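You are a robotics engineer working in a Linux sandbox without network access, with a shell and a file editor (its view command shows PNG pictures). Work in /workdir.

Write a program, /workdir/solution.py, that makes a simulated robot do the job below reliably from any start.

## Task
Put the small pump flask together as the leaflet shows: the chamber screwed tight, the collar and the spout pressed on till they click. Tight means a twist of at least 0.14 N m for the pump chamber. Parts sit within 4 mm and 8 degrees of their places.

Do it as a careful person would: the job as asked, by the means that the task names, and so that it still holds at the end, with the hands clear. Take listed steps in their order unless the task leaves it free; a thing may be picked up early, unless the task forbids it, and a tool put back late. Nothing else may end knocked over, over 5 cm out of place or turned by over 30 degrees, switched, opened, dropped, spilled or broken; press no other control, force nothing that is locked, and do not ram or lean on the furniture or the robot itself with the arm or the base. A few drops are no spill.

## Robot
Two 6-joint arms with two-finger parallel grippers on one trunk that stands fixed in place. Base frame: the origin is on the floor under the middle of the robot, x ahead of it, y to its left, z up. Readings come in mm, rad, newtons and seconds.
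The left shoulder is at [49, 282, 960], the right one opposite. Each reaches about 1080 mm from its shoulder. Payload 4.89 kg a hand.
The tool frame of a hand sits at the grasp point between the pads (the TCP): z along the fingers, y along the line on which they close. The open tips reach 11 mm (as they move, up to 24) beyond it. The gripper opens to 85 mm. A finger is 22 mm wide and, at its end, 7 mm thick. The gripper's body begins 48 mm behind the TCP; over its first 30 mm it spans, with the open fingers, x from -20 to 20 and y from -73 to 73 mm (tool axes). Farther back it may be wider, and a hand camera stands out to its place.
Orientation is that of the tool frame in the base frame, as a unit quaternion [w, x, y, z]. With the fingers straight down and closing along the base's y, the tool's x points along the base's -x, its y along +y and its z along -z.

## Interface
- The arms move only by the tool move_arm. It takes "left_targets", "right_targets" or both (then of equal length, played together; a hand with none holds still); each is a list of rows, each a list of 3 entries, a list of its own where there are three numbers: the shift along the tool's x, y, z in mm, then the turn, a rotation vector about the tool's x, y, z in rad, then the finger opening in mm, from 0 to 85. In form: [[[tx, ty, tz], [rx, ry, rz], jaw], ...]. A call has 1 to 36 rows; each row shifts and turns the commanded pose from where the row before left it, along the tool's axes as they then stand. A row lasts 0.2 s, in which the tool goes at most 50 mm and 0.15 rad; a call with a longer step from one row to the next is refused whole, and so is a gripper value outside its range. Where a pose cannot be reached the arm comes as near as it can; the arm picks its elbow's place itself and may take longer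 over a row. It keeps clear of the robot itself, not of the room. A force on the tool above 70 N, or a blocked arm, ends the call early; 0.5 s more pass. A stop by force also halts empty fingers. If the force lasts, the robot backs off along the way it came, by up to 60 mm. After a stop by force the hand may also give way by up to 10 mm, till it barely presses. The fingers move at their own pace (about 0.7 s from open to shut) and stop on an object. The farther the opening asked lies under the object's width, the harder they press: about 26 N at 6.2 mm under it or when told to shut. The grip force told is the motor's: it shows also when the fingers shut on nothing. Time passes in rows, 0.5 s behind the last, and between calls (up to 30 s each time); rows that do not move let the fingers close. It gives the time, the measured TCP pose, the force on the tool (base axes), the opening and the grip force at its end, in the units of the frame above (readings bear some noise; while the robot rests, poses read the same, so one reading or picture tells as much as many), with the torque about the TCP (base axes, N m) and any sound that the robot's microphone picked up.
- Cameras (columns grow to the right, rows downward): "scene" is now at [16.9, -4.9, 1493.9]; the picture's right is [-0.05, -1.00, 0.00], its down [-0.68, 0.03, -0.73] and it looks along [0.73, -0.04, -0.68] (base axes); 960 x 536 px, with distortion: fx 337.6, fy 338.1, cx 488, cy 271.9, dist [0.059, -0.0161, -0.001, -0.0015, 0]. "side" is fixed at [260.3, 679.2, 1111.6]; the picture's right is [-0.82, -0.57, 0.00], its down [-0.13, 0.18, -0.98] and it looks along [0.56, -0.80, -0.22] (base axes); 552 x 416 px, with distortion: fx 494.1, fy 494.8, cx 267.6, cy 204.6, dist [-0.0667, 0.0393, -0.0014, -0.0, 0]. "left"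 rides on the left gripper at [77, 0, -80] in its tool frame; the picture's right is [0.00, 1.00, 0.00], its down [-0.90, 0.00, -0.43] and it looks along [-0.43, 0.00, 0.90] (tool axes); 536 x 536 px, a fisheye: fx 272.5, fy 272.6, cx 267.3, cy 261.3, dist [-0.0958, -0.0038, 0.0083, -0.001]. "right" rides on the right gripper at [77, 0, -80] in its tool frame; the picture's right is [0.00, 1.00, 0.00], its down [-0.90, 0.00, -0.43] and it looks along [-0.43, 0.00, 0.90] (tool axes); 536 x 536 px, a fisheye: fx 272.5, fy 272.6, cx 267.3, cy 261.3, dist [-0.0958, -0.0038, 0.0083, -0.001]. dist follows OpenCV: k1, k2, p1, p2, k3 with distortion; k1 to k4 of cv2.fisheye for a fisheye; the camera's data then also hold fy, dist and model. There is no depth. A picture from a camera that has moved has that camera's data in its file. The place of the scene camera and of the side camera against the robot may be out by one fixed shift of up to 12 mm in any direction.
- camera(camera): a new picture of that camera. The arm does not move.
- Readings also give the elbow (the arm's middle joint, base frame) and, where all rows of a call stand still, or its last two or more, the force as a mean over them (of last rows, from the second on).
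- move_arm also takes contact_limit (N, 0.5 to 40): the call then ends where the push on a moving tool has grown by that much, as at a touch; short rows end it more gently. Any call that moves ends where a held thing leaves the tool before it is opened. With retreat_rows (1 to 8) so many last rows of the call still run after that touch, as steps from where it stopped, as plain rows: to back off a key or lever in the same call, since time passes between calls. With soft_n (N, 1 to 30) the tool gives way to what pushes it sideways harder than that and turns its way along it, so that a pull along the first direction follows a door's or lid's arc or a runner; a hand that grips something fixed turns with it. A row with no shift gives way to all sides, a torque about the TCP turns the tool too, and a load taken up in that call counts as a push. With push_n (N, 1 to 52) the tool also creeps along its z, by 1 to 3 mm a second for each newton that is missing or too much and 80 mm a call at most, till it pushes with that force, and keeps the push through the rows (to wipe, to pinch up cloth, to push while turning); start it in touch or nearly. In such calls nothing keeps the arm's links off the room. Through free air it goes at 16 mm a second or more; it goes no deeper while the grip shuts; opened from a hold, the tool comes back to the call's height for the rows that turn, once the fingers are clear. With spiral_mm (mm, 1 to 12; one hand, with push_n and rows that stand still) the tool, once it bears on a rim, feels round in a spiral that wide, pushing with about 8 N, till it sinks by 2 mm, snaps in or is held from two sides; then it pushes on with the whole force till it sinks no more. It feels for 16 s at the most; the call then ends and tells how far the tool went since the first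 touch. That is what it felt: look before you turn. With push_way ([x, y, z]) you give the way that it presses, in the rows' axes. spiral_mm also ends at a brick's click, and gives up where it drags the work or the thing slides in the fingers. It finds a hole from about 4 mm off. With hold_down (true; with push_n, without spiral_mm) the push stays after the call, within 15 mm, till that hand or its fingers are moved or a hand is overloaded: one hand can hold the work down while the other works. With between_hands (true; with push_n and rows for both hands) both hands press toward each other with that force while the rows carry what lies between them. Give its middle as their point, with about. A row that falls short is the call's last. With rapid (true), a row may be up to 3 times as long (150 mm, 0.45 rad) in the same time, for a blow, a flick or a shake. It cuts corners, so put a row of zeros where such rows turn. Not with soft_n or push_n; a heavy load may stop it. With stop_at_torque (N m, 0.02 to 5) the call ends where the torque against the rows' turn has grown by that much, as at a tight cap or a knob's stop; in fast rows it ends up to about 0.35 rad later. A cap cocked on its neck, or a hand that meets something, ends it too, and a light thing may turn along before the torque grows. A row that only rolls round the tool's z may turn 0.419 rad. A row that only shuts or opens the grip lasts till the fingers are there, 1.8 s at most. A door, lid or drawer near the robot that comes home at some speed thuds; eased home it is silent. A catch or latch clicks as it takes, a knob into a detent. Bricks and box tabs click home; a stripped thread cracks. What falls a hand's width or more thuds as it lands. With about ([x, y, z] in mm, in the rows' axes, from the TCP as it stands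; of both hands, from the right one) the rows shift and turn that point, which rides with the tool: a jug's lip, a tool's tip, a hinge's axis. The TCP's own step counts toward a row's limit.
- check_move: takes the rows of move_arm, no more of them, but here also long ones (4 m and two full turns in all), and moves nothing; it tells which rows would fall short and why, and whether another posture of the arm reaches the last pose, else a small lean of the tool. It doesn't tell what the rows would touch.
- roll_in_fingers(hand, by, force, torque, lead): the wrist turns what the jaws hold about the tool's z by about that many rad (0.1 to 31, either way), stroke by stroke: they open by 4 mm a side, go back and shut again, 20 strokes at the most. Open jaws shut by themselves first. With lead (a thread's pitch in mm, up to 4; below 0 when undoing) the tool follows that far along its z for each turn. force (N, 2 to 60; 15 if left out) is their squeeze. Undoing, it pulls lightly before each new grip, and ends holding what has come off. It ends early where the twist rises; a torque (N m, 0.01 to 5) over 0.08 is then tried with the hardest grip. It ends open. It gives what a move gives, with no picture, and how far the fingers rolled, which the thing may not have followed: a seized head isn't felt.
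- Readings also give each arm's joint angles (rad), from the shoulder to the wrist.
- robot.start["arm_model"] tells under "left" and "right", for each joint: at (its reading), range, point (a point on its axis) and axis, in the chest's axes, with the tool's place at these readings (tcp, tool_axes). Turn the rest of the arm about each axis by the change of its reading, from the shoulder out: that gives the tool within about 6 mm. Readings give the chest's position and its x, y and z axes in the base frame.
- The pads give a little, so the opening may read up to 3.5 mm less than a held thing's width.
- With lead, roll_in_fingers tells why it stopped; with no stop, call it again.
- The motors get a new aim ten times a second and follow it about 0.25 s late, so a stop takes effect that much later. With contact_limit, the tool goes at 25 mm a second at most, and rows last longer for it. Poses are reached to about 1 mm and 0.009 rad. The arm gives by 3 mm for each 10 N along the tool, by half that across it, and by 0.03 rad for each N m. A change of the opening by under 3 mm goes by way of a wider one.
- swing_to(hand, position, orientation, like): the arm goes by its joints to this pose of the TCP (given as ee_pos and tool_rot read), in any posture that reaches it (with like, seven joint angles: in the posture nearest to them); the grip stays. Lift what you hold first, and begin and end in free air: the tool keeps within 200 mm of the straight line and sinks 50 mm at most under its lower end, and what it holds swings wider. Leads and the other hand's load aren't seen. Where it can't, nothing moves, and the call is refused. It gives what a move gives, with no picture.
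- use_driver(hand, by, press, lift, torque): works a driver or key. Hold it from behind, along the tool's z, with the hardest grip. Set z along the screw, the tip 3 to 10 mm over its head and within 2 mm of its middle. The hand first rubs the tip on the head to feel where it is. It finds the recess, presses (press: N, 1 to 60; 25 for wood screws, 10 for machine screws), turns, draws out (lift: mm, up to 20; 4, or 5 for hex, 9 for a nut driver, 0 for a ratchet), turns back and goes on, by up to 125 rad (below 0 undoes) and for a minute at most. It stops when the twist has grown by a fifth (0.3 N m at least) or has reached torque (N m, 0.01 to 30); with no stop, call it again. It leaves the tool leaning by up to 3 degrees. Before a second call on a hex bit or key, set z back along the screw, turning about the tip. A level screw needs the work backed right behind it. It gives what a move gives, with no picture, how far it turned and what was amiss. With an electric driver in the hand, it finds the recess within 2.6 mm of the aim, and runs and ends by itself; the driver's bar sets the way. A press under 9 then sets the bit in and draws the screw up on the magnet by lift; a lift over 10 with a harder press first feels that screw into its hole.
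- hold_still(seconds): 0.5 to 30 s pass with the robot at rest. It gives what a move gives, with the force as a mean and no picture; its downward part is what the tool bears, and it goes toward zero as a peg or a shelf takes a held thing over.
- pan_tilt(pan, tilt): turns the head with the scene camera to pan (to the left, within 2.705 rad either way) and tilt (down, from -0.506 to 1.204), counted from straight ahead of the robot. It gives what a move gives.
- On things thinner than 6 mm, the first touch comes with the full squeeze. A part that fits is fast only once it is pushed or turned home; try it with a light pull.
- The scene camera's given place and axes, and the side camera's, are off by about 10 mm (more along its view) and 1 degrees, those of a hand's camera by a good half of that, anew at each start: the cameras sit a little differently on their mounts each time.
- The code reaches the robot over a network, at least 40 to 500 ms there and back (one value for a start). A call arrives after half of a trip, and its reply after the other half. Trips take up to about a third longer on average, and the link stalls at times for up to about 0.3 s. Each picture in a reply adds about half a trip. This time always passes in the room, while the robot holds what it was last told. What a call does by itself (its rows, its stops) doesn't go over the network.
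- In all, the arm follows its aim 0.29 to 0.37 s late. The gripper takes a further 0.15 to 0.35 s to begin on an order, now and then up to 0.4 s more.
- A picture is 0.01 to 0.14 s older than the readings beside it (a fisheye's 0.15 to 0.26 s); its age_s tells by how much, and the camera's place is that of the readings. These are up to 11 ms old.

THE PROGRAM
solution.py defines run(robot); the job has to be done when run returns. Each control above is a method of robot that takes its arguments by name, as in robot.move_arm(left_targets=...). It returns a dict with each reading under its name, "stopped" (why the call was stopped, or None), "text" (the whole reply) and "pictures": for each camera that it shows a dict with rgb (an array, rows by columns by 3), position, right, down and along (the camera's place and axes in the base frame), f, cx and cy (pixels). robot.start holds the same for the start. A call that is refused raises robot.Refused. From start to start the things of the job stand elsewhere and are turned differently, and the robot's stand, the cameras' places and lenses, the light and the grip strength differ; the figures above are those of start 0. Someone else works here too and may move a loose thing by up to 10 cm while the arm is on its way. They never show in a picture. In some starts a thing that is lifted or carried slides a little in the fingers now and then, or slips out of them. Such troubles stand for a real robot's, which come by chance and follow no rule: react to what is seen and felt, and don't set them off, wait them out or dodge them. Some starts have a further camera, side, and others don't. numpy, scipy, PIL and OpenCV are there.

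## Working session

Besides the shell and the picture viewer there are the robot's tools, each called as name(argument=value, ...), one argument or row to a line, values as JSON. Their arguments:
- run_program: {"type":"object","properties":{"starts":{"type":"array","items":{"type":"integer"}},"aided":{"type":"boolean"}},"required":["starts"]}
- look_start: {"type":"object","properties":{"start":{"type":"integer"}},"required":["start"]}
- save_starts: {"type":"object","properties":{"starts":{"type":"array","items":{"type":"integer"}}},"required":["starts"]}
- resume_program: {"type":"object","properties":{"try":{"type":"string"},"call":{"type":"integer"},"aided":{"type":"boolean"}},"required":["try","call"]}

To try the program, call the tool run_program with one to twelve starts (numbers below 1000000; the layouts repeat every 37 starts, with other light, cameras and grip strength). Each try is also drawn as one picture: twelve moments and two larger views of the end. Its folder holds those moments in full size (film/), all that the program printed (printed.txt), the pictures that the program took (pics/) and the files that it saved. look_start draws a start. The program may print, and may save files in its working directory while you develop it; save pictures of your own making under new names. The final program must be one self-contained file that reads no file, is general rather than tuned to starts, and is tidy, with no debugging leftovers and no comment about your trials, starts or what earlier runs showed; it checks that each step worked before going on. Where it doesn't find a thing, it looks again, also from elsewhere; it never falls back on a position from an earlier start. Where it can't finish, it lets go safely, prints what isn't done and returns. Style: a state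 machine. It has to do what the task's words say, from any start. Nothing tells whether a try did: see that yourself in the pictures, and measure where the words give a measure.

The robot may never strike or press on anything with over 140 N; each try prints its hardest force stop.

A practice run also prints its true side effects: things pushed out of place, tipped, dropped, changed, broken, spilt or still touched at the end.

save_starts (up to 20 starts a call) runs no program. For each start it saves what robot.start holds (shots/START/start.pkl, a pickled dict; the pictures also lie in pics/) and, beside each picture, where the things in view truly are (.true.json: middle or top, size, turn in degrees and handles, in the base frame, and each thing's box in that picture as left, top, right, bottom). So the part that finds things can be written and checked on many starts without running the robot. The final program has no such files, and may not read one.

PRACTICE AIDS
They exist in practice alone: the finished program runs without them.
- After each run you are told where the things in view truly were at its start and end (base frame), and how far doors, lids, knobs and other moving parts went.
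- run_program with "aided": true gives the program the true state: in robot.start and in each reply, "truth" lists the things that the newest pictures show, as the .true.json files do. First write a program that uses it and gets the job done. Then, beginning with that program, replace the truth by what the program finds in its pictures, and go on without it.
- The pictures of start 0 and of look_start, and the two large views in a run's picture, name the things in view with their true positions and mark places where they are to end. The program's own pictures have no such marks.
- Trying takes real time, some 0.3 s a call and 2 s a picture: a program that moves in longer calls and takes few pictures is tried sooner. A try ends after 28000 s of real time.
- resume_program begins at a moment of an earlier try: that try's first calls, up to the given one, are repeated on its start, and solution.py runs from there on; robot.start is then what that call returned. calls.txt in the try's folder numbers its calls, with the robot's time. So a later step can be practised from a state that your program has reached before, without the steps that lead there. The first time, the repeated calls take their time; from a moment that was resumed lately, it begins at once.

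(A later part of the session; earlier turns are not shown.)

```bash
cd /workdir; cat src/a_head.py src/b_shapes.py
```

```text
"""Puts the small pump flask together, part by part, in the order of its leaflet.

The things are found by matching their outlines in the pictures of the hand cameras, which
are first calibrated on the things themselves. Lengths are in mm and angles in degrees.
"""
import math
import re
from dataclasses import dataclass, field, replace
from functools import cached_property, lru_cache

import cv2
import numpy as np
from scipy.optimize import least_squares
from scipy.spatial.transform import Rotation

UP = np.array([0.0, 0.0, 1.0])
HALO = np.array([(math.cos(angle), math.sin(angle), 0) for angle in np.radians(range(0, 360, 24))])

# The room: this job's end of the table, and the leaflet that leans back behind it.
TABLE_X, TABLE_Y, TABLE_Z = (640.0, 1010.0), (-290.0, 358.0), 740.0
LEAFLET_X, LEAFLET_Y, LEAFLET_SLOPE = 945.0, -130.0, 0.5

# The arms: where the left one starts, the lengths in its wrist, and how far its two long links reach.
SHOULDER = np.array([60.0, 420.0, 960.0])
WRIST_ASIDE, WRIST_LINK, WRIST_TO_TCP, FULL_STRETCH = 134.0, 100.0, 242.0, 814.0

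# The hands. A mount is the shift and turn by which a camera sits otherwise than stated.
CAMERA_ON_TOOL = np.array([77.0, 0.0, -80.0])
CAMERA_AXES = np.array([[0.0, -0.9023, -0.4311], [1.0, 0.0, 0.0], [0.0, -0.4311, 0.9023]])
MOUNT_SPREAD = np.array([6.0, 6.0, 6.0, 0.5, 0.5, 0.5])
WIDE_OPEN = 85.0
PAD_WIDTH = 22.0
HEADROOM = 35.0

# Poses of the left hand (x, y, least z, yaw, pitch); the right hand's are their mirror images.
PARKING = (600, 330, 1060, 0, 10)
LOOKOUTS = (((740, 235, 1050, 0, 0), (810, 170, 960, 60, 5), (800, 145, 960, -20, 20), (810, 105, 960, -90, 5)),
            ((760, 60, 1020, -20, 0), (850, 230, 990, -70, 10), (730, 170, 960, 30, 0), (780, 260, 960, -40, 10)))

# The things in the order of the search, plainest first, with the least score that counts as a find.
LEAST_SCORE = {"flask": 0.2, "plunger": 0.42, "gasket": 0.36, "valve": 0.3, "bellows": 0.28, "chamber": 0.23,
               "collar": 0.25, "siphon": 0.22, "spout": 0.22, "spring": 0.18}
PLAIN_PARTS = ("plunger", "gasket", "valve", "bellows", "chamber", "collar")
HOLDER_LIFT = {"siphon": 14.0, "valve": 7.0}
WOOD_TINT = (1, 0, -1)
PEG_RADIUS = 43.5

LIGHT_PUSHES = ({"push_n": 4}, {"push_n": 6, "spiral_mm": 3})
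FIRM_PUSHES = ({"push_n": 14, "spiral_mm": 3}, {"push_n": 14})
THREAD_PITCH = 3.0
MOST_TURNING = 1500
AIMED_TWIST, LEAST_TWIST = 0.26, 0.19   # N m; tight is 0.14


@dataclass(frozen=True)
class Part:
    """A step of the leaflet. The three last heights are those of the part's foot over the flask's."""
    name: str
    width: float    # between the fingers
    bite: float     # height of the finger tips over its foot
    entry: float    # where it begins to need its true place
    bears: float    # where the hand feels it come to bear
    seat: float     # where it sits in the end
    fastening: str = ""


PARTS = (Part("gasket", 48, 8.5, 154, 146.5, 144),
         Part("siphon", 16, 136, 42, 30, 30),
         Part("chamber", 58, 29, 162, 150.4, 143, "screw"),
         Part("valve", 14, 12, 176, 167, 167),
         Part("spring", 24, 23, 186, 166.3, 166),
         Part("bellows", 49, 28, 201, 167.5, 166),
         Part("plunger", 40, 12, 206, 202.3, 202),
         Part("collar", 58, 8, 226, 192, 192, "click"),
         Part("spout", 21, 9, 152, 140, 140, "click"))

# For shifting a part or picking it up after a fall: the point to pinch, the line between the
# fingers, and the turns from upright in which it can come to lie.
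ON_SIDE, ON_HEAD = (0, 90, 0), (0, 180, 0)
HANDLING = {"gasket": ((0, 0, -4), (0, 44, 0), [ON_HEAD]),
            "siphon": ((0, 0, 145), (0, 16, 0), [(0, 82, 0)]),
            "chamber": ((0, 0, 37), (0, 58, 0), [ON_SIDE, ON_HEAD]),
            "valve": ((0, 0, 13.5), (0, 14, 0), [ON_SIDE, ON_HEAD]),
            "spring": ((0, 0, 31), (0, 24, 0), [ON_SIDE]),
            "bellows": ((0, 0, 36), (0, 49, 0), [ON_SIDE]),
            "plunger": ((0, 0, 20), (0, 44, 0), [(0, 104, 0), ON_HEAD]),
            "collar": ((0, 0, 16), (0, 58, 0), [ON_SIDE, ON_HEAD]),
            "spout": ((20, 0, 15), (61, 0, 0), [(90, 0, 0), (-90, 0, 0), (180, 0, 0)])}
REVERSIBLE = ("spring", "bellows")
TOPPLING_TURN = {"gasket": 105, "plunger": 118}


class Setback(Exception):
    """A step did not go as it should."""


class Slip(Setback):
    """The part has left the fingers."""


def spin(yaw):
    return Rotation.from_euler("z", yaw, degrees=True).as_matrix()


def heading(yaw):
    return spin(yaw)[:, 0]


def bearing(vector):
    return math.degrees(math.atan2(vector[1], vector[0]))


def wrap(angle):
    return (angle + 180.0) % 360.0 - 180.0


def turned(vector):
    """The rotation matrix of a rotation vector in degrees."""
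    return cv2.Rodrigues(np.radians(np.asarray(vector, float)))[0]


def tool_axes(yaw, pitch):
    """Fingers down and tipped toward the yaw by the pitch, with the camera on the near side."""
    return spin(yaw) @ turned((0, -pitch, 0)) @ np.diag([-1.0, 1.0, -1.0])


def tool_yaw(axes):
    return bearing(axes[:, 1]) - 90.0


def swung(place, axes, axis, angle):
    """A pose after a turn about the upright line through the axis point."""
    return axis + spin(angle) @ (place - axis), spin(angle) @ axes


def tip_reach(opening):
    """How far the finger tips stand out beyond the TCP at this opening."""
    return 11.0 + 0.93 * (math.sqrt(57.15 ** 2 - (opening / 2 - 4.9) ** 2) - 43.0)


# --------------------------------------------------------------------------------------
# Shapes, each about the middle of its foot

@dataclass
class Shape:
    tubes: list = field(default_factory=list)   # inner radius, outer radius, bottom, top, x
    rims: list = field(default_factory=list)    # radius, height, x: circles that show as edges
    boxes: list = field(default_factory=list)   # two opposite corners
    rods: list = field(default_factory=list)    # two ends and a radius
    tint: tuple = None                          # weights of red, green and blue that bring it out

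    @property
    def height(self):
        return max(tube[3] for tube in self.tubes)

    @property
    def radius(self):
        return max(tube[1] for tube in self.tubes)

    @property
    def core(self):
        """The part of the shape that looks the same however it is turned."""
        return Shape(*([ring for ring in rings if ring[-1] == 0] for rings in (self.tubes, self.rims)))

    @property
    def is_round(self):
        return not (self.boxes or self.rods)

    def topped(self, other, height):
        """This shape with a round one on its axis."""
        return replace(self, rims=self.rims + [(radius, z + height, x) for radius, z, x in other.rims],
                       tubes=self.tubes + [(inner, outer, bottom + height, top + height, x)
                                           for inner, outer, bottom, top, x in other.tubes])

    def hides(self, points, eye):
        """Which of the points this shape covers, seen from the eye (all in its own axes)."""
        ray = eye - points + 1e-9
        hidden = np.zeros(len(points), bool)
        for inner, outer, bottom, top, x in self.tubes:
            start, flat = points[:, :2] - (x, 0), ray[:, :2]
            ends = (np.array([[bottom + 0.6], [top - 0.6]]) - points[:, 2]) / ray[:, 2]
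            first, last = np.clip(ends.min(0), 0, 1), np.clip(ends.max(0), 0, 1)
            closest = np.clip(-(start * flat).sum(1) / (flat * flat).sum(1), first, last)
            near, *far = (np.linalg.norm(start + t[:, None] * flat, axis=1) for t in (closest, first, last))
            hidden |= (last > first) & (near < outer - 0.6) & (np.maximum(*far) > inner + 0.6 * (inner > 0))
        for low, high in self.boxes:
            one, other = (np.add(low, 0.6) - points) / ray, (np.add(high, -0.6) - points) / ray
            hidden |= np.minimum(one, other).max(1).clip(0) < np.maximum(one, other).min(1).clip(None, 1)
        return hidden

    def outline(self, eye, spacing):
        """Points on the edges that the eye sees, and the edges' directions there."""
        points, along, lines = [], [], []
        for radius, height, x in self.rims:
            count = max(12, int(2 * math.pi * radius / spacing))
            angle = np.arange(count) * 2 * math.pi / count
            cos, sin, zero = np.cos(angle), np.sin(angle), np.zeros(count)
            points.append(np.stack([x + radius * cos, radius * sin, zero + height], 1))
            along.append(np.stack([-sin, cos, zero], 1))
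        for _, outer, bottom, top, x in self.tubes:
            distance = math.hypot(eye[0] - x, eye[1])
            for side in (-1, 1) if distance > 1.5 * outer and top - bottom > 6 else ():
                angle = math.atan2(eye[1], eye[0] - x) + side * math.acos(outer / distance)
                at = (x + outer * math.cos(angle), outer * math.sin(angle))
                lines.append(((*at, bottom), (*at, top)))
        for (x0, y0, z0), (x1, y1, z1) in self.boxes:
            lines += [((x0, y, z), (x1, y, z)) for y in (y0, y1) for z in (z0, z1)]
            lines += [((x1, y0, z), (x1, y1, z)) for z in (z0, z1)]
        for start, end, radius in self.rods:
            across = np.cross(end - start, eye - start)
            lines += [(start + side * across, end + side * across) for side in
                      np.array([-radius, radius]) / np.linalg.norm(across)]
        for start, end in lines:
            step = np.subtract(end, start)
            length = np.linalg.norm(step)
            share = (np.arange(math.ceil(length / spacing)) + 0.5) / math.ceil(length / spacing)
            points.append(start + share[:, None] * step)
            along.append(np.tile(step / length, (len(share), 1)))
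        points, along = np.vstack(points), np.vstack(along)
        ray = eye - points
        crosswise = np.linalg.norm(np.cross(ray, along), axis=1) / np.linalg.norm(ray, axis=1)
        keep = ~self.hides(points, eye) & (crosswise > 0.35)
        return points[keep], along[keep]


def round_shape(tubes, rims, tint=None):
    return Shape([(*tube, 0) for tube in tubes], [(*rim, 0) for rim in rims], tint=tint)


def flask_shape():
    """The flask with its peg toward x and its handle 115 degrees further round."""
    shape = round_shape([(0, 55.2, 0, 121), (0, 55.8, 121, 134), (0, 52, 134, 140), (19, 24.5, 140, 154)],
                        [(55.9, 1.9), (54.6, 16.7), (54.7, 120.2), (52, 139.9), (24.7, 154), (18.8, 153.5)])
    shape.tubes.append((0, 4.5, 140, 151, PEG_RADIUS))
    shape.rims += [(3.5, 151.7, PEG_RADIUS), (4.5, 141, PEG_RADIUS)]
    bends = [radius * heading(115) + height * UP for radius, height in ((56, 126), (88, 123), (88, 43), (56, 30))]
    shape.rods = [(start, end, 6.5) for start, end in zip(bends, bends[1:])]
    return shape


SHAPES = {
    "flask": flask_shape(),
    "gasket": round_shape([(15, 18.6, 1, 10), (15, 23.8, 10, 14)],
                          [(23.8, 14), (14.9, 13.7), (23.6, 10.6), (18.6, 1.4)]),
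    "siphon": round_shape([(0, 3.5, 0, 128), (0, 21, 128, 132), (3, 8, 132, 146)],
                          [(20.8, 132.1), (20.5, 127.8), (7.8, 146.3), (3.1, 146.3), (7.9, 132.7)]),
    "chamber": round_shape([(25.5, 29, 0, 49), (8.5, 26, 20, 23)],
                           [(28.9, 49), (25.3, 48.7), (29.1, 1.2), (8.5, 22.7)]),
    "valve": round_shape([(0, 2.4, 0, 9.5), (0, 6.8, 9.5, 19)], [(6.7, 18.6), (6.5, 9.2)], tint=(-2, 5, -3)),
    "spring": round_shape([(11.8, 11.8, 2, 34)], [(10.8, 35), (11.8, 2.8)]),
    "bellows": round_shape([(14, 22.2, 36, 40), (14, 24, 3, 36)], [(22, 40.2), (13.9, 40), (24.5, 3)]),
    "plunger": round_shape([(0, 23.8, 4, 7.5), (0, 20, 7.5, 22)],
                           [(17.8, 24.2), (23.7, 7.4), (23.8, 4), (19.8, 7)], tint=(1.5, -3, 1.5)),
    "collar": round_shape([(20.6, 29, 18, 22), (26, 29, 0, 18)], [(28.8, 22.1), (20.3, 21.5), (29, 0.7)]),
    "spout": Shape([(0, 10.5, 1, 21, 0), (0, 6.3, 1, 13, 44)], [(10, 22, 0), (10.5, 1.5, 0), (6.3, 1.5, 44)],
                   [((4, -9, 13), (50.7, 9, 21.2))]),
    "siphon holder": round_shape([(0, 48, 0, 14), (0, 11, 14, 60)], []),
    "valve holder": round_shape([(0, 27, 0, 16)], []),
}

# For parts with much the same outline either way up: the seams and inner rims that tell their ends apart.
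END_MARKS = {"chamber": round_shape([], [(29, height) for height in range(16, 21)]),
             "collar": round_shape([], [(20.3, 21.5), (25.6, 0.3)])}


@dataclass
class Thing:
    """A shape at a place; its axes are the columns of a matrix."""
    shape: Shape
    place: np.ndarray
    axes: np.ndarray = field(default_factory=lambda: np.eye(3))

    def own(self, points):
        return (points - self.place) @ self.axes

    def hides(self, points, eye):
        return self.shape.hides(self.own(points), self.own(eye))

    def outline(self, eye, spacing):
        points, along = self.shape.outline(self.own(eye), spacing)
        return self.place + points @ self.axes.T, along @ self.axes.T

    def moved(self, shift, turn=(0, 0, 0), pivot=None):
        pivot, rotation = self.place if pivot is None else pivot, turned(turn)
        return Thing(self.shape, pivot + shift + rotation @ (self.place - pivot), rotation @ self.axes)

    def carried(self, place, axes):
        """The same thing, where its own place and axes were given in a frame with these."""
        return Thing(self.shape, place + axes @ self.place, axes @ self.axes)

    @property
    def yaw(self):
        return bearing(self.axes[:, 0])

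    @property
    def is_upright(self):
        return self.axes[2, 2] > 0.95

    @property
    def spins(self):
        """Whether it looks the same however it is turned on the table."""
        return self.shape.is_round and abs(self.axes[2, 2]) > 0.95

    @property
    def heart(self):
        """The middle of its widest part."""
        _, _, bottom, top, _ = max(self.shape.tubes, key=lambda tube: tube[1])
        return self.place + (bottom + top) / 2 * self.axes[:, 2]

    @property
    def end_for_end(self):
        return self.moved(0, 180 * self.axes[:, 0], self.place + self.shape.height / 2 * self.axes[:, 2])

    def lying(self, spot):
        """The same thing, moved to rest on the table with its heart over a spot."""
        lean = math.hypot(*self.axes[2, :2])
        ends = [(radius, z, x) for _, radius, *heights, x in self.shape.tubes for z in heights] + self.shape.rims
        lowest = 0.0 if self.is_upright else min(self.axes[2] @ (x, 0, z) - lean * radius for radius, z, x in ends)
        return self.moved((*(spot - self.heart)[:2], TABLE_Z - lowest - self.place[2]))

    def differs(self, other, distance=5, angle=10):
        """Whether the two are farther apart than this; a round thing may turn about its axis."""
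        alike = (self.axes * other.axes).sum(0)[2 if self.shape.is_round else 0:]
        return np.linalg.norm(self.heart - other.heart) > distance or alike.min() < math.cos(math.radians(angle))

    def seen_from(self, place, axes):
        """The same thing in the frame of a tool that has this pose."""
        return self.carried(-place @ axes, axes.T)

    def tool_for(self, goal):
        """For a thing in a tool's frame: the tool's pose that brings it to the goal."""
        axes = goal.axes @ self.axes.T
        return goal.place - axes @ self.place, axes

    @cached_property
    def footprint(self):
        """Upright cylinders that hold the thing, as rows of x, y, radius and top."""
        lean = math.sqrt(max(0.0, 1 - self.axes[2, 2] ** 2))
        strands = [((x, 0, bottom), (x, 0, top), radius, lean * radius)
                   for _, radius, bottom, top, x in self.shape.tubes]
        strands += [((x0 + y, 0, z), (x1 - y, 0, z), y, lean * y) for (x0, _, _), (x1, y, z) in self.shape.boxes]
        strands += [(start, end, radius, radius) for start, end, radius in self.shape.rods]
        rows = []
        for *ends, radius, rise in strands:
            start, end = self.place + np.array(ends) @ self.axes.T
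            count = 2 + int(math.dist(start[:2], end[:2]) / 8)
            rows += [(x, y, radius, z + rise) for x, y, z in np.linspace(start, end, count)]
        return np.array(rows)

    @property
    def top(self):
        return self.footprint[:, 3].max()


def gripper_boxes(opening):
    """The gripper's body, links and fingers as boxes in the tool's axes."""
    inside, tip = opening / 2, tip_reach(opening)
    boxes = [((-21, -max(55, inside + 31), -78), (21, max(55, inside + 31), -46))]
    for x, width, front in ((11.5, 8.5, tip + 0.5), (11.5, 15, tip - 16), (16, 32, tip - 36)):
        boxes += [((-x, inside, -48), (x, inside + width, front)),
                  ((-x, -inside - width, -48), (x, -inside, front))]
    return boxes


@lru_cache
def hand_points(opening):
    """Points all over the gripper, its camera and the wrist, in the tool's axes."""
    knuckle = 63.5 + 10 * opening / WIDE_OPEN
    boxes = [*gripper_boxes(opening), ((-14, -knuckle, -98), (14, knuckle, -46)), ((20, -25, -105), (100, 25, -62))]
    wrist = [(37 + depth / 10) * HALO - depth * UP for depth in range(80, 340, 20)]
    return np.vstack([*(lattice(low, high, 5) for low, high in boxes), *wrist])


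def lattice(low, high, count):
    return np.stack(np.meshgrid(*np.linspace(low, high, count).T), -1).reshape(-1, 3)


def gaps(points, thing):
    """How far each point stays from a thing when it comes straight down to where it is."""
    x, y, radius, top = thing.footprint.T
    return np.maximum(np.hypot(points[:, :1] - x, points[:, 1:2] - y) - radius, points[:, 2:] - top).min(1)


def crowding(points, things):
    """A cost that grows as the points come within 15 mm of the things or, less so, of the leaflet."""
    behind = points[points[:, 1] > LEAFLET_Y]
    leaflet = np.min(LEAFLET_X + LEAFLET_SLOPE * (behind[:, 2] - TABLE_Z) - behind[:, 0], initial=99)
    nearest = [gaps(points[points[:, 2] < thing.top + 15], thing).min(initial=15) for thing in things]
    return 3 * max(15 - leaflet, 0) + sum((15 - gap) ** 2 + 40 * max(4 - gap, 0) for gap in nearest)
```

```bash
cd /workdir; sed -n 1,330p src/f_job.py
```

```text
# --------------------------------------------------------------------------------------
# The job

@dataclass
class Progress:
    """What has happened in the present step of the leaflet."""
    setbacks: int = 0
    fruitless_surveys: int = 0
    astray: bool = False        # the part may have fallen
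    tight: bool = False
    failed: list = field(default_factory=list)   # the tool's poses in grasps that came to nothing
    origin: Thing = None        # where the part was taken from
    spot: np.ndarray = None     # where it is likely to lie after a fall or a change of grasp
    empty: list = field(default_factory=list)    # spots where it was looked for in vain


class Job:
    """The state machine. Each state is a method that does one step and returns the next state."""
    MOST_SETBACKS = 12

    def __init__(self, robot):
        self.robot = robot
        self.sounds = []
        self.arms = [Arm(robot, side, self.sounds) for side in ("right", "left")]
        self.to_do, self.step = list(PARTS), Progress()
        self.flask_shape = SHAPES["flask"]
        self.things, self.holders = {}, {}
        self.plan = None

    def run(self):
        state = self.survey
        while state:
            try:
                state = state()
            except (Setback, self.robot.Refused, ValueError) as trouble:
                print(f"{self.part.name}: {trouble}" if self.to_do else trouble)
                self.step.setbacks += 1
                if isinstance(trouble, Slip):
                    self.note_slip()
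                if state in (self.give_up, self.finish):
                    break
                state = self.recover if self.step.setbacks <= self.MOST_SETBACKS else self.give_up
        print("Not fitted: " + ", ".join(part.name for part in self.to_do) if self.to_do else "The flask is together.")

    # What is known

    @property
    def part(self):
        return self.to_do[0]

    @property
    def flask(self):
        return self.things["flask"]

    @property
    def fast(self):
        """Whether the part is fastened, if it has to be: twisted tight, or clicked and not popped off since."""
        return {"": True, "screw": self.step.tight, "click": self.sounds[-1:] not in ([], ["pop"])}[self.part.fastening]

    def on_flask(self, thing):
        return np.linalg.norm(thing.place - self.destination(self.part.bears).place) < 25

    def known(self, but=""):
        return [thing for group in (self.things, self.holders) for name, thing in group.items() if name != but]

    def in_front(self, but):
        """The known things that are tall enough to hide another."""
        return [thing for thing in self.known(but) if thing.shape.height > 35]

    def note(self, name, thing):
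        self.things[name] = thing
        if name in HOLDER_LIFT and thing.is_upright and not self.step.astray and thing.place[2] < TABLE_Z + 20:
            self.holders[name] = Thing(SHAPES[name + " holder"], thing.place - HOLDER_LIFT[name] * UP)

    def note_slip(self):
        over_flask = "flask" in self.things and math.dist(self.arm.tcp[:2], self.flask.place[:2]) < 60
        self.step.astray, self.step.spot = True, None if over_flask else self.arm.tcp

    def find_flask(self, views):
        """Looks for the flask all over the table. It may have the present part on it."""
        self.things.pop("flask", None)
        shapes = [self.flask_shape]
        if self.step.origin and SHAPES[self.part.name].is_round:
            shapes.append(self.flask_shape.topped(SHAPES[self.part.name], self.part.seat))
        poses = [Thing(shape, TABLE_Z * UP) for shape in shapes]
        found, score = best_of(views, poses, grid(TABLE_X, TABLE_Y, 4), self.in_front("flask"))
        if score > LEAST_SCORE["flask"]:
            self.note("flask", replace(found, shape=self.flask_shape))

    def find(self, name, views, places):
        """Looks for an upright part at these places; what was known of it is forgotten."""
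        self.things.pop(name, None)
        places = clear_of(places, SHAPES[name].radius, self.known(name))
        if len(places):
            found, score = search(views, standing(name), places, self.in_front(name))
            if score > LEAST_SCORE[name]:
                self.note(name, found)

    def find_astray(self, views, places, hunches=()):
        """The present part's likeliest pose and its score: in its holder, at a hunch or at a lump in the places."""
        name, empty = self.part.name, self.step.empty
        spots = lumps(views, SHAPES[name], places, self.known(name), 3 + len(empty))
        spots = [spot for spot in spots if all(math.dist(spot[:2], other[:2]) > 30 for other in empty)][:3]
        near = np.vstack([around(spot, 27, 3).reshape(-1, 3) for spot in [*hunches, *spots]])
        near = clear_of(near, 6, self.known(name))
        if name not in self.holders:
            return best_of(views, [standing(name), *fallen(name)], near, self.in_front(name))
        return max(search(views, standing(name), around(self.holders[name].place, 12, 2), self.in_front(name)),
                   best_of(views, fallen(name), near, self.in_front(name)), key=lambda find: find[1])

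    def confirm(self, name, view, keep_yaw=False, others=()):
        """Finds a thing again near where it was, and tells whether it has moved."""
        before = self.things.pop(name)
        pose = Thing(before.shape.core, before.place, before.axes) if keep_yaw else before
        others = [*others, *self.in_front(name)] + ([self.arm.held] if self.arm.load else [])
        found, score = search([view], pose, around(before.heart, 55 if name == "spout" else 30, 1.5), others)
        if score < LEAST_SCORE[name]:
            raise Setback(f"the {name} is not where it was")
        self.note(name, replace(found, shape=before.shape))
        return found.differs(before)

    def confirm_load(self, view):
        arm = self.arm
        pinch = arm.tcp + (tip_reach(self.part.width) - 6) * arm.axes[:, 2]
        arm.hold(fit_held(view, arm.held, pinch))

    def destination(self, height):
        """The part over its place on the flask, with its foot at this height above the flask's."""
        outward = PEG_RADIUS if self.part.name == "spout" else 0.0
        return Thing(SHAPES[self.part.name], self.flask.place + self.flask.axes @ (outward, 0, height), self.flask.axes)

    # Ways through the air

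    def clear_height(self):
        """The height at which the lowest point of a hand or its load passes over everything."""
        return max(TABLE_Z + self.flask_shape.height, TABLE_Z + 160, *(thing.top for thing in self.known())) + HEADROOM

    def above(self, place, load):
        """The point at or over a place at which the TCP, with this load, passes over everything."""
        hanging = max(25, np.linalg.norm(load.place) if load else 0)
        return np.append(place[:2], max(place[2], self.clear_height() + hanging))

    def travel(self, place, axes):
        """Rises over everything, then goes to the pose, or over it if it lies lower."""
        arm = self.arm
        if self.above(arm.tcp, arm.load)[2] > arm.tcp[2] + 5:
            arm.move(self.above(arm.tcp, arm.load), step=20)
        arm.move(self.above(place, arm.load), axes, rest=2)

    def park(self):
        if not self.arm.parked:
            self.travel(*self.arm.pose(*PARKING))
            self.arm.parked = True

    def use(self, arm):
        """Gets the other arm out of this one's way."""
        for self.arm in self.arms:
            if self.arm is not arm:
                self.park()
        self.arm = arm

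    def pose_over(self, height, aside=(0, 0, 0), grasp=None):
        """The tool's pose that holds the part upright over its place, or aside of it in the flask's axes."""
        arm, load = (grasp.arm, grasp.load) if grasp else (self.arm, self.arm.load)
        goal = self.destination(height).moved(self.flask.axes @ aside)
        if goal.spins:
            goal = goal.moved(0, (0, 0, arm.ahead(goal.place) - tool_yaw(load.tool_for(goal)[1])))
        return load.tool_for(goal)

    def planner(self, arm, others):
        return Planner(arm, self.part, others, self.clear_height() + 25, self.step.failed)

    def choose_grasp(self):
        """The cheapest grasp of either hand for which the part and where it goes are within reach."""
        thing = self.things[self.part.name]
        others = [] if self.on_flask(thing) else self.known(self.part.name)
        grasps = [grasp for arm in self.arms for grasp in self.planner(arm, others).grasps(thing)
                  if grasp.cost < Planner.HOPELESS]
        for grasp in sorted(grasps, key=lambda grasp: grasp.cost - 3 * (grasp.arm is self.arm))[:80]:
            place, axes = grasp.load.tool_for(thing)
            way = [(self.above(place, grasp.load), axes), (place, axes),
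                   grasp.load.tool_for(grasp.goal) if grasp.goal else
                   self.pose_over(self.clear_height() - TABLE_Z + 12, grasp=grasp)]
            if all(grasp.arm.may_reach(*pose) for pose in way):
                self.use(grasp.arm)
                if self.arm.can_reach(way):
                    return grasp
        raise Setback("neither hand reaches it")

    def put_down(self, goal):
        """Lowers the held part onto the table till it bears, lets go and rises."""
        arm = self.arm
        if self.on_flask(goal):
            goal = goal.lying(self.planner(arm, self.known()).free_spot(goal))
        place, axes = arm.load.tool_for(goal)
        self.travel(place, axes)
        if not arm.move(place + 20 * UP, axes, step=5, contact_limit=4):
            arm.move(place - 6 * UP, axes, step=1.5, contact_limit=3)
        arm.let_go(arm.opening + 12)
        self.things[self.part.name] = goal
        arm.move(arm.tcp + 50 * UP, step=8)

    # The states

    def survey(self):
        """Looks over the table from several sides and finds the flask and the parts."""
        lookouts, views = LOOKOUTS[self.step.fruitless_surveys % len(LOOKOUTS)], {}
        self.step.fruitless_surveys += 1
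        for arm in [self.arm] if self.arm.load else self.arms:
            self.use(arm)
            arm.jaw, views[arm] = 0.0 if arm.load else WIDE_OPEN, []
            for lookout in lookouts:
                self.travel(*arm.pose(*lookout))
                views[arm].append(arm.look())
        if not all(arm.calibrated for arm in views):
            self.calibrate(views)
        every_view = sum(views.values(), [])
        self.find_flask(every_view)
        if "flask" not in self.things:
            raise Setback("the flask is nowhere to be seen")
        if self.arm.load:
            return self.carry
        self.find_parts(every_view)
        if self.part.name in self.things:
            self.step.fruitless_surveys = 0
            return self.approach
        if self.step.origin and not self.step.astray:
            return self.inspect
        self.step.astray = True
        self.step.spot = self.find_astray(every_view, grid(TABLE_X, TABLE_Y, 4))[0].heart
        return self.examine

    def calibrate(self, views):
        """Finds how the cameras sit on the hands, from the flask and the plainest parts."""
        every_view = sum(views.values(), [])
        for view in every_view:
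            view.set_mount(np.zeros(6))
        tracks = track_plain_parts(every_view)
        for arm in views:
            arm.mount = rough_mount(views[arm], tracks)
        self.things.clear()
        self.find_flask(every_view)
        for name, track in tracks.items():
            if track:
                self.find(name, every_view, around(np.median([seen.place for seen in track.values()], 0), 30, 2.5))
        for arm in views:
            arm.mount, agreement = fine_mount(views[arm], self.things, arm.mount)
            arm.calibrated = agreement > 0.45
        if not all(arm.calibrated for arm in views):
            raise Setback("the views of a hand camera do not agree")

    def find_parts(self, views):
        """Sees which of the later parts are still where they were, and searches the table for the rest."""
        self.things.pop(self.part.name, None)
        parts = self.to_do[1:] if self.step.astray else self.to_do
        names = [name for name in LEAST_SCORE if name in [part.name for part in parts]]
        for name in names:
            if name in self.things:
                self.find(name, views, around(self.things[name].heart, 12, 2))
        for name in names:
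            if name not in self.things:
                self.find(name, views, grid(TABLE_X, TABLE_Y, 2 + SHAPES[name].radius / 30))

    def examine(self):
        """Looks closely, from three sides, at the spot where the part may lie, and sees how it lies."""
        name, spot, views = self.part.name, self.step.spot, []
        self.step.spot = None
        self.things.pop(name, None)
        self.use(self.arms[int(spot[1] > 0)])
        self.arm.jaw = WIDE_OPEN
        planner = self.planner(self.arm, self.known(name))
        for pose in planner.lookouts(spot):
            self.travel(*pose)
            self.arm.creep(*pose)
            views.append(self.arm.look())
        found, score = self.find_astray(views, around(spot, 120, 4), [spot]) if views else (None, 0)
        if score < 0.8 * LEAST_SCORE[name]:
            self.step.empty.append(spot)
            raise Setback("it does not lie where it was looked for")
        self.step.spot = found.heart
        if math.dist(found.heart[:2], spot[:2]) > 50:
            raise Setback("it lies farther off")
        if name in END_MARKS:
            found = right_way_round(views, found, END_MARKS[name])
        self.things[name] = min(found, found.end_for_end, key=planner.cost_of_next) if name in REVERSIBLE else found
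        return self.approach

    def approach(self):
        """Chooses a grasp, goes over the part, and sees that it is still there."""
        name = self.part.name
        if name not in self.things:
            return self.survey
        for _ in range(3):
            thing, self.plan = self.things[name], self.choose_grasp()
            self.arm.jaw = self.plan.width + (9 if self.on_flask(thing) else 14)
            self.travel(*self.plan.load.tool_for(thing))
            if not thing.is_upright or not self.confirm(name, self.arm.look()):
                return self.descend
        raise Setback("it is never where it seemed to be")

    def descend(self):
        """Comes down to just over the part, and has a close look at it unless it has just been examined."""
        thing = self.things[self.part.name]
        place, axes = self.plan.load.tool_for(thing)
        self.step.failed.append((place, axes))
        self.arm.creep(place + 55 * UP, axes)
        if thing.is_upright and self.confirm(self.part.name, self.arm.look()):
            raise Setback("it has moved")
        return self.grasp

    def grasp(self):
        """Takes the part, sees how it sits between the fingers, and lifts it out."""
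        arm, thing = self.arm, self.things.pop(self.part.name)
        place, axes = self.plan.load.tool_for(thing)
        arm.creep(place + 30 * UP, axes)
        arm.creep(place, axes, step=3)
        arm.grip(self.plan.width, 3 if thing.is_upright else 8)
        self.step.failed.pop()
        self.step.origin = thing
        view, others = arm.look(), [self.flask] if self.on_flask(thing) else []
        if thing.spins:
            thing = search([view], thing, around(thing.heart, 6, 1), others)[0]
        arm.hold(refined([view], thing, others))
        self.plan.load = arm.load
        if self.part.fastening and self.on_flask(thing):
            return self.insert
        arm.move(arm.tcp + 15 * UP, step=3, rest=2)
        if arm.force[2] < -3:
```

```bash
cd /workdir; sed -n 330,600p src/f_job.py
```

```text
        if arm.force[2] < -3:
            arm.move(place, step=2)
            arm.let_go(arm.opening + 9)
            raise Setback("something heavy comes up with it")
        arm.move(arm.tcp + 45 * UP, step=10)
        return self.carry

    def carry(self):
        """Brings the part high over the flask, and sees where the flask and the part are."""
        aside = (0, 35, 0) if self.part.name == "spout" else (0, 0, 0)
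        pose = self.pose_over(self.clear_height() - TABLE_Z, aside)
        if self.plan.goal or not self.arm.can_reach([pose]):
            return self.set_down
        self.travel(*pose)
        view = self.arm.look()
        self.confirm_load(view)
        if self.confirm("flask", view):
            raise Setback("the flask has moved")
        askew = self.arm.load.differs(self.plan.load, 8) or self.on_flask(self.step.origin)
        return self.set_down if askew and self.part.name not in HOLDER_LIFT else self.aim

    def set_down(self):
        """Puts the part on the table to take it anew."""
        self.put_down(self.plan.goal or self.step.origin)
        self.step.setbacks += 1
        self.step.spot = self.things[self.part.name].heart
        if self.step.setbacks > self.MOST_SETBACKS:
            return self.give_up
        return self.examine if self.step.astray else self.approach

    def aim(self):
        """Lowers the part to just over its place, and lines it up from a close look."""
        arm, height = self.arm, self.part.entry + 6
        aside = (15, 0, 0) if self.part.name == "spout" else (0, 0, 0)
        self.travel(*self.pose_over(height, aside))
        arm.creep(*self.pose_over(height, aside))
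        arm.creep(*self.pose_over(height), step=2)
        view = arm.look()
        self.confirm_load(view)
        if self.confirm("flask", view, keep_yaw=True):
            raise Setback("the flask has moved")
        arm.creep(*self.pose_over(height - 3), step=1)
        return self.insert

    def insert(self):
        """Lowers the part till it bears, and feels for the opening if that is too high or it has to click."""
        arm, part = self.arm, self.part

        def gap():
            return arm.held.place[2] - TABLE_Z - part.bears

        self.step.astray, self.step.spot = False, None
        if not arm.move(arm.tcp + self.destination(part.seat - 9).place - arm.held.place, step=1.2, contact_limit=4):
            raise Setback("it found nothing to sit on")
        must_click = part.fastening == "click"
        for push in FIRM_PUSHES if must_click else LIGHT_PUSHES:
            if not self.fast if must_click else gap() > 2.5:
                arm.stay(push_way=(-UP @ arm.axes).tolist(), **push)
        if gap() > 3 and not (must_click and self.fast):
            raise Setback("it did not go in")
        return self.screw if part.fastening == "screw" else self.release

    def screw(self):
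        """Turns the chamber home in strokes as wide as the arm can make, till the twist rises."""
        arm, axis = self.arm, self.flask.place
        middle = swung(arm.tcp, arm.axes, axis, arm.ahead(axis) - tool_yaw(arm.axes))
        stroke = next((angle for angle in (120, 90, 60)
                       if arm.can_reach([swung(*middle, axis, end) for end in (angle / 2, 0, -angle / 2)])), 40)
        place, axes = swung(*middle, axis, stroke / 2)
        for done in range(0, MOST_TURNING, stroke):
            arm.let_go(WIDE_OPEN)
            sunk = min(THREAD_PITCH * done / 360, self.part.bears - self.part.seat)
            arm.move(place - sunk * UP, axes)
            arm.move(place - sunk * UP, axes, rest=1)
            arm.grip(self.part.width)
            arm.move(arm.tcp - 3 * UP, step=2, rest=1)
            poses = [swung(arm.tcp - THREAD_PITCH * angle / 360 * UP, arm.axes, axis, -angle)
                     for angle in range(5, stroke + 1, 5)]
            if (arm.follow(poses, stop_at_torque=0.14) or arm.twist(axis) > LEAST_TWIST) and self.tighten(axis):
                return self.release
        raise Setback("it does not come tight")

    def tighten(self, axis):
        """Presses down so that the flask stays put and turns on in small steps; tells whether the twist came."""
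        arm, twists = self.arm, [0.0, 0.0]
        for angle in (0, *[-2] * 8):
            place, axes = swung(arm.tcp, arm.axes, axis, angle)
            arm.move(place + (arm.force - 12 * UP) * (0.15, 0.15, 0.45), axes, step=3, rest=2)
            twists.append(arm.twist(axis))
            if np.mean(twists[-2:]) > AIMED_TWIST:
                break
        self.step.tight = np.mean(twists[-2:]) > LEAST_TWIST
        arm.move(arm.tcp + 0.45 * max(arm.force[2], 0) * UP, step=3)
        return self.step.tight

    def release(self):
        arm = self.arm
        arm.let_go(arm.opening + 9)
        arm.move(arm.tcp + 50 * UP, step=8, rest=2)
        return self.check

    def inspect(self):
        """Goes to look for the part on the flask."""
        goal = self.destination(self.part.seat)
        self.arm.jaw = WIDE_OPEN
        self.travel(goal.place + (self.part.bite + 70) * UP, tool_axes(self.arm.ahead(goal.place), 25))
        return self.check

    def check(self):
        """Sees that the part has stayed in its place, and goes on to the next."""
        part, view = self.part, self.arm.look()
        self.confirm("flask", view, keep_yaw=True, others=[self.destination(part.seat)])
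        seated = self.destination(part.seat)
        found, score = search([view], seated, around(seated.heart, 10, 1), [self.flask])
        least = LEAST_SCORE[part.name] * (1.4 if self.step.astray else 1)
        if not (self.fast and score > 0.6 * least if part.fastening else
                score > least and not found.differs(seated, 3.2)):
            raised = max(map(self.destination, np.arange(part.seat, part.bears + 10)),
                         key=lambda pose: score_of([view], pose, [self.flask]))
            found, score = search([view], raised, around(raised.heart, 10, 1), [self.flask])
            if score > least * (1 + len(self.step.failed) / 4) and not found.differs(raised, 12, 30):
                self.things[part.name] = found
                raise Setback("it is not home")
            print(f"{part.name}: it is not on the flask")
            self.step.astray = True
            return self.survey
        if seated.shape.is_round:
            self.flask_shape = self.flask_shape.topped(seated.shape, part.seat)
            self.note("flask", replace(self.flask, shape=self.flask_shape))
        self.to_do.pop(0)
        self.sounds.clear()
        self.step = Progress()
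        return self.approach if self.to_do else self.finish

    def recover(self):
        """Gets the hand out of where it is, and takes up the step again from where it can."""
        arm, name = self.arm, self.part.name
        if arm.jaw == 0 and not arm.load:
            arm.let_go(arm.opening + 9)
        if arm.move(arm.tcp + 45 * UP, step=3, contact_limit=8) and arm.load:
            return self.release
        if "flask" not in self.things:
            return self.survey
        if arm.load:
            return self.carry
        if name in self.things and self.on_flask(self.things[name]):
            return self.approach
        if self.step.spot is not None:
            return self.examine
        return self.inspect if self.step.origin else self.survey

    def give_up(self):
        """Puts back what the hand holds."""
        if self.arm.load:
            self.put_down(self.step.origin)
        self.arm.let_go(self.arm.opening + 9)
        return self.finish

    def finish(self):
        self.park()


def run(robot):
    Job(robot).run()
```

```bash
cd /workdir; cat src/e_arm.py
```

```text
# --------------------------------------------------------------------------------------
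# Moving

class Arm:
    """One arm with its hand and camera. Its load is the held thing, in the tool's axes."""

    def __init__(self, robot, side, sounds):
        self.robot, self.side, self.sounds = robot, side, sounds
        self.mirror = 1 if side == "left" else -1
        self.base = SHOULDER * (1, self.mirror, 1)
        self.mount, self.calibrated = np.zeros(6), False
        self.jaw, self.load, self.parked = WIDE_OPEN, None, False
        self.read(robot.start)

    def read(self, reply):
        w, x, y, z = reply[f"{self.side}_tool_rot"]
        self.axes = Rotation.from_quat([x, y, z, w]).as_matrix()
        self.tcp = np.array(reply[f"{self.side}_ee_pos"], float)
        self.force = np.array(reply.get(f"{self.side}_mean force", reply[f"{self.side}_ft_force"]), float)
        self.torque = np.array(reply[f"{self.side}_torque"], float)
        self.opening = reply[f"{self.side}_gripper_width"]
        self.sounds.extend(re.findall("snap|click|pop", str(reply.get("heard"))))
        if self.load and (self.opening < 6 or "left the tool" in str(reply.get("stopped"))):
            self.load = None
            raise Slip("it slipped out of the fingers")

    @property
    def held(self):
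        return self.load.carried(self.tcp, self.axes)

    def hold(self, thing):
        self.load = thing.seen_from(self.tcp, self.axes)

    def ahead(self, place):
        """The yaw in which the arm points when it reaches for a place."""
        return bearing(place - self.base)

    def pose(self, x, y, z, yaw, pitch):
        """A pose that is given for the left hand, as this hand takes it."""
        return np.array([x, y * self.mirror, z], float), tool_axes(yaw * self.mirror, pitch)

    def twist(self, axis):
        """The torque on the tool about an upright axis, in N m."""
        return self.torque[2] + np.cross((self.tcp - axis) / 1000, self.force)[2]

    def look(self):
        picture = self.robot.camera(camera=self.side)["pictures"][self.side]
        return View(picture, self.tcp, self.opening, self.mount)

    def line(self, start, end, step, turn_step=8.0):
        """Poses on the straight way between two. The wrist never turns through the side where it has its stop."""
        middle = -25.0 * self.mirror
        yaws = np.array([middle + wrap(tool_yaw(axes) - middle) for _, axes in (start, end)])
        leans = [Rotation.from_matrix(axes @ tool_axes(yaw, 0).T).as_rotvec(degrees=True)
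                 for (_, axes), yaw in zip((start, end), yaws)]
        count = math.ceil(max(math.dist(start[0], end[0]) / step, (np.ptp(yaws) + math.dist(*leans)) / turn_step, 1))
        between = (np.linspace(*ends, count + 1)[1:] for ends in ((start[0], end[0]), leans, yaws))
        return [(place, turned(lean) @ tool_axes(yaw, 0)) for place, lean, yaw in zip(*between)]

    def rows(self, poses):
        return [[((place - start) @ before).tolist(), Rotation.from_matrix(before.T @ axes).as_rotvec().tolist(),
                 float(self.jaw)] for (start, before), (place, axes) in zip([(self.tcp, self.axes), *poses], poses)]

    def follow(self, poses, **options):
        """Goes through the poses; tells whether one of the stops asked for in the options came first."""
        self.parked = False
        rows = self.rows(poses)
        for first in range(0, len(rows), 36):
            reply = self.robot.move_arm(**{f"{self.side}_targets": rows[first:first + 36]}, **options)
            self.read(reply)
            if reply["stopped"] and not options:
                raise Setback("the arm was stopped on its way")
            if reply["stopped"]:
                return True
        return False

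    def move(self, place, axes=None, step=30.0, rest=0, **options):
        poses = self.line((self.tcp, self.axes), (place, self.axes if axes is None else axes), step)
        return self.follow(poses + poses[-1:] * rest, **options)

    def creep(self, place, axes=None, step=5.0):
        """Goes to a pose near things, ready to stop at a touch."""
        touched = self.move(place, axes, step, rest=2, contact_limit=5)
        if math.dist(self.tcp, place) > (3.5 if touched else 8):
            raise Setback("the hand met something on its way" if touched else "the arm fell short")

    def stay(self, **options):
        return self.move(self.tcp, rest=2, **options)

    def may_reach(self, place, axes):
        """Whether the arm is long enough for a pose, well clear of the wrist's stop, itself and the parked hand."""
        wrist = place - WRIST_TO_TCP * axes[:, 2] - self.base
        pan = bearing(wrist) + self.mirror * math.degrees(WRIST_ASIDE / math.hypot(*wrist[:2]))
        across = heading(pan + 90)
        link = np.cross(axes[:, 2], across)
        stretch = np.linalg.norm(wrist - wrist @ across * across - WRIST_LINK * link / np.linalg.norm(link))
        apart = min(math.dist((x, -self.mirror * y), PARKING[:2]) for x, y, _ in (place, self.base + wrist))
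        folded = self.mirror * axes[:, 2] @ across
        return stretch < FULL_STRETCH and abs(wrap(tool_yaw(axes) - pan)) < 155 and -0.9 < folded < 0.6 and apart > 230

    def can_reach(self, poses):
        way = [pose for ends in zip([(self.tcp, self.axes), *poses], poses) for pose in self.line(*ends, 400, 60)]
        try:
            reply = self.robot.check_move(**{f"{self.side}_targets": self.rows(way)})
        except self.robot.Refused:
            return False
        return not any("fall short" in key for key in reply)

    def grip(self, width, tolerance=3):
        self.jaw = 0.0
        self.stay()
        if abs(self.opening - width) > tolerance:
            raise Setback("the fingers did not get hold of it")

    def let_go(self, opening):
        self.load, self.jaw = None, min(opening, WIDE_OPEN)
        self.stay()


# --------------------------------------------------------------------------------------
# Choosing a grasp

@dataclass
class Grasp:
    """A way to take a part. With a goal, the part is only put down there to be taken anew."""
    arm: Arm
    load: Thing
    width: float
    cost: float
    goal: Thing = None


class Planner:
    """Lists the ways in which one arm can get at a part among other things, from above the ceiling."""
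    DETOUR = 60.0
    HOPELESS = 1200.0

    def __init__(self, arm, part, others, ceiling, failed=()):
        self.arm, self.part, self.others, self.ceiling, self.failed = arm, part, others, ceiling, failed

    def cost(self, place, axes, width):
        points = place + hand_points(width + 14) @ axes.T
        if points[:, 2].min() < TABLE_Z + 1 or not all(self.arm.may_reach(np.append(place[:2], height), axes)
                                                       for height in (place[2], self.ceiling)):
            return math.inf
        wrist = place - 250 * axes[:, 2]
        strain = abs(wrap(tool_yaw(axes) - self.arm.ahead(place))) / 10 + math.dist(wrist[:2], self.arm.base[:2]) / 20
        again = sum(100 * math.exp(-np.sum((axes - other) ** 2) / 0.3 - np.sum((place - spot) ** 2) / 900)
                    for spot, other in self.failed)
        return crowding(points, self.others) + strain + again

    def lookouts(self, spot):
        """Poses on three sides from which the camera has a near and free view of a spot on the table."""
        spot = np.append(spot[:2], TABLE_Z + 15)

        def cost(pose):
            eye = pose[0] + pose[1] @ CAMERA_ON_TOOL
            hidden = any(other.hides(spot[None], eye)[0] for other in self.others)
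            return self.cost(*pose, 70) + 200 * hidden + math.dist(eye, spot) / 2

        heights = np.arange(max(60, SHAPES[self.part.name].height + 35), 300, 45)
        sides = [[(spot + height * UP, tool_axes(self.arm.ahead(spot) + middle + turn, 20))
                  for height in heights for turn in (-30, 0, 30)] for middle in (-80, 0, 80)]
        return [pose for pose in (min(side, key=cost) for side in sides) if cost(pose) < 500]

    def grasps(self, thing):
        """All grasps of the part: to fit it, to raise it from its side or head, or to lay it elsewhere."""
        if thing.is_upright and (thing.spins or thing.place[2] > TABLE_Z + 100):
            return self.fitting(thing)
        grasps = self.relayed(self.handling(thing, (0, 20)), thing)
        if thing.is_upright:
            return grasps + self.fitting(thing)
        for grasp, raised in self.raising(thing):
            cannot_stand = raised.is_upright and self.part.name in HOLDER_LIFT
            grasps += [grasp] if cannot_stand else self.relayed([grasp], raised, -2 * self.DETOUR)
        return grasps

    def grasp(self, thing, tip, axes, width, extra=0):
        place = tip - tip_reach(width) * axes[:, 2]
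        return Grasp(self.arm, thing.seen_from(place, axes), width, self.cost(place, axes, width) + extra)

    def fitting(self, thing):
        """Grasps of an upright part that leave room to fit it. A greater pitch reaches farther."""
        pinch, yaws = thing.place + (self.part.bite + 4) * UP, self.arm.ahead(thing.place) + np.arange(-120, 121, 15)
        if not thing.spins:
            pinch, yaws = pinch + 4 * thing.axes[:, 0], [thing.yaw + 180]
        return [self.grasp(thing, pinch + 4 * axes[:, 2] + 0.13 * (pitch - 20) * UP, axes, self.part.width, pitch - 20)
                for pitch in (20, 30, 40) for axes in (tool_axes(yaw, pitch) for yaw in yaws)]

    def handling(self, thing, pitches):
        """Grasps that only have to hold the part, with the finger tips just clear of the table."""
        pinch, span, _ = HANDLING[self.part.name]
        across = np.cross(UP, thing.axes[:, 2]) if thing.shape.is_round else thing.axes @ span
        yaws = range(0, 360, 30) if thing.spins else bearing(across) + np.array([-90, 90])
        grasps = []
        for axes in (tool_axes(yaw, pitch) for yaw in yaws for pitch in pitches):
            tip = thing.place + thing.axes @ pinch + 6 * axes[:, 2]
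            tip[2] = max(tip[2], TABLE_Z + 2.5 + PAD_WIDTH / 2 * abs(axes[2, 0]))
            grasps.append(self.grasp(thing, tip, axes, max(span)))
        return [grasp for grasp in grasps if grasp.cost < self.HOPELESS]

    def raising(self, thing):
        """Low grasps from which a quarter turn of the hand brings the part more upright, and the part after it.

        A flat part on its head is turned further, past its balance, so that it topples upright.
        """
        turn = TOPPLING_TURN.get(self.part.name, 90) if thing.spins else 90
        pairs = [(grasp, thing.moved(0, -turn * grasp.load.tool_for(thing)[1][:, 1]))
                 for grasp in self.handling(thing, [-70] if turn > 90 else [-55, -62])]
        better = [pair for pair in pairs if pair[1].axes[2, 2] > thing.axes[2, 2] + 0.5]
        return sorted(better, key=lambda pair: pair[0].cost)[:3]

    def relayed(self, grasps, thing, bonus=0):
        """These grasps, each with the turns in which it can put the thing down at a free spot to be taken anew."""
        spot, relayed = self.free_spot(thing), []
        for turn in range(0, 360, 30) if grasps else ():
            goal = thing.moved(0, (0, 0, turn)).lying(spot)
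            extra = self.DETOUR + bonus + self.cost_of_next(goal) + crowding(goal.footprint[:, (0, 1, 3)], self.others)
            for grasp in grasps:
                place, axes = grasp.load.tool_for(goal)
                cost = grasp.cost + extra + self.cost(place + 5 * UP, axes, grasp.width)
                relayed.append(replace(grasp, goal=goal, cost=cost))
        return relayed

    def cost_of_next(self, thing):
        """What the next grasp would cost that brings a part further, if it lay like this."""
        if thing.shape.is_round and thing.axes[2, 2] > 0.2:
            return 0
        grasps = self.fitting(thing) if thing.is_upright else [grasp for grasp, _ in self.raising(thing)]
        return min([math.inf, *(grasp.cost for grasp in grasps)])

    def free_spot(self, thing):
        """A place well inside the table, near the thing and far from the others."""
        margin = 55 + thing.shape.height / 2
        spots = grid((TABLE_X[0] + margin, 860), (TABLE_Y[0] + margin, 280), 15).reshape(-1, 3)
        room = np.min([gaps(spots, other) - other.shape.height / 4 for other in self.others], 0)
        way = sum(np.linalg.norm((spots - place)[:, :2], axis=1) for place in (thing.heart, self.arm.base))
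        return spots[np.argmax(room.clip(None, 90) - way / 12)]
```

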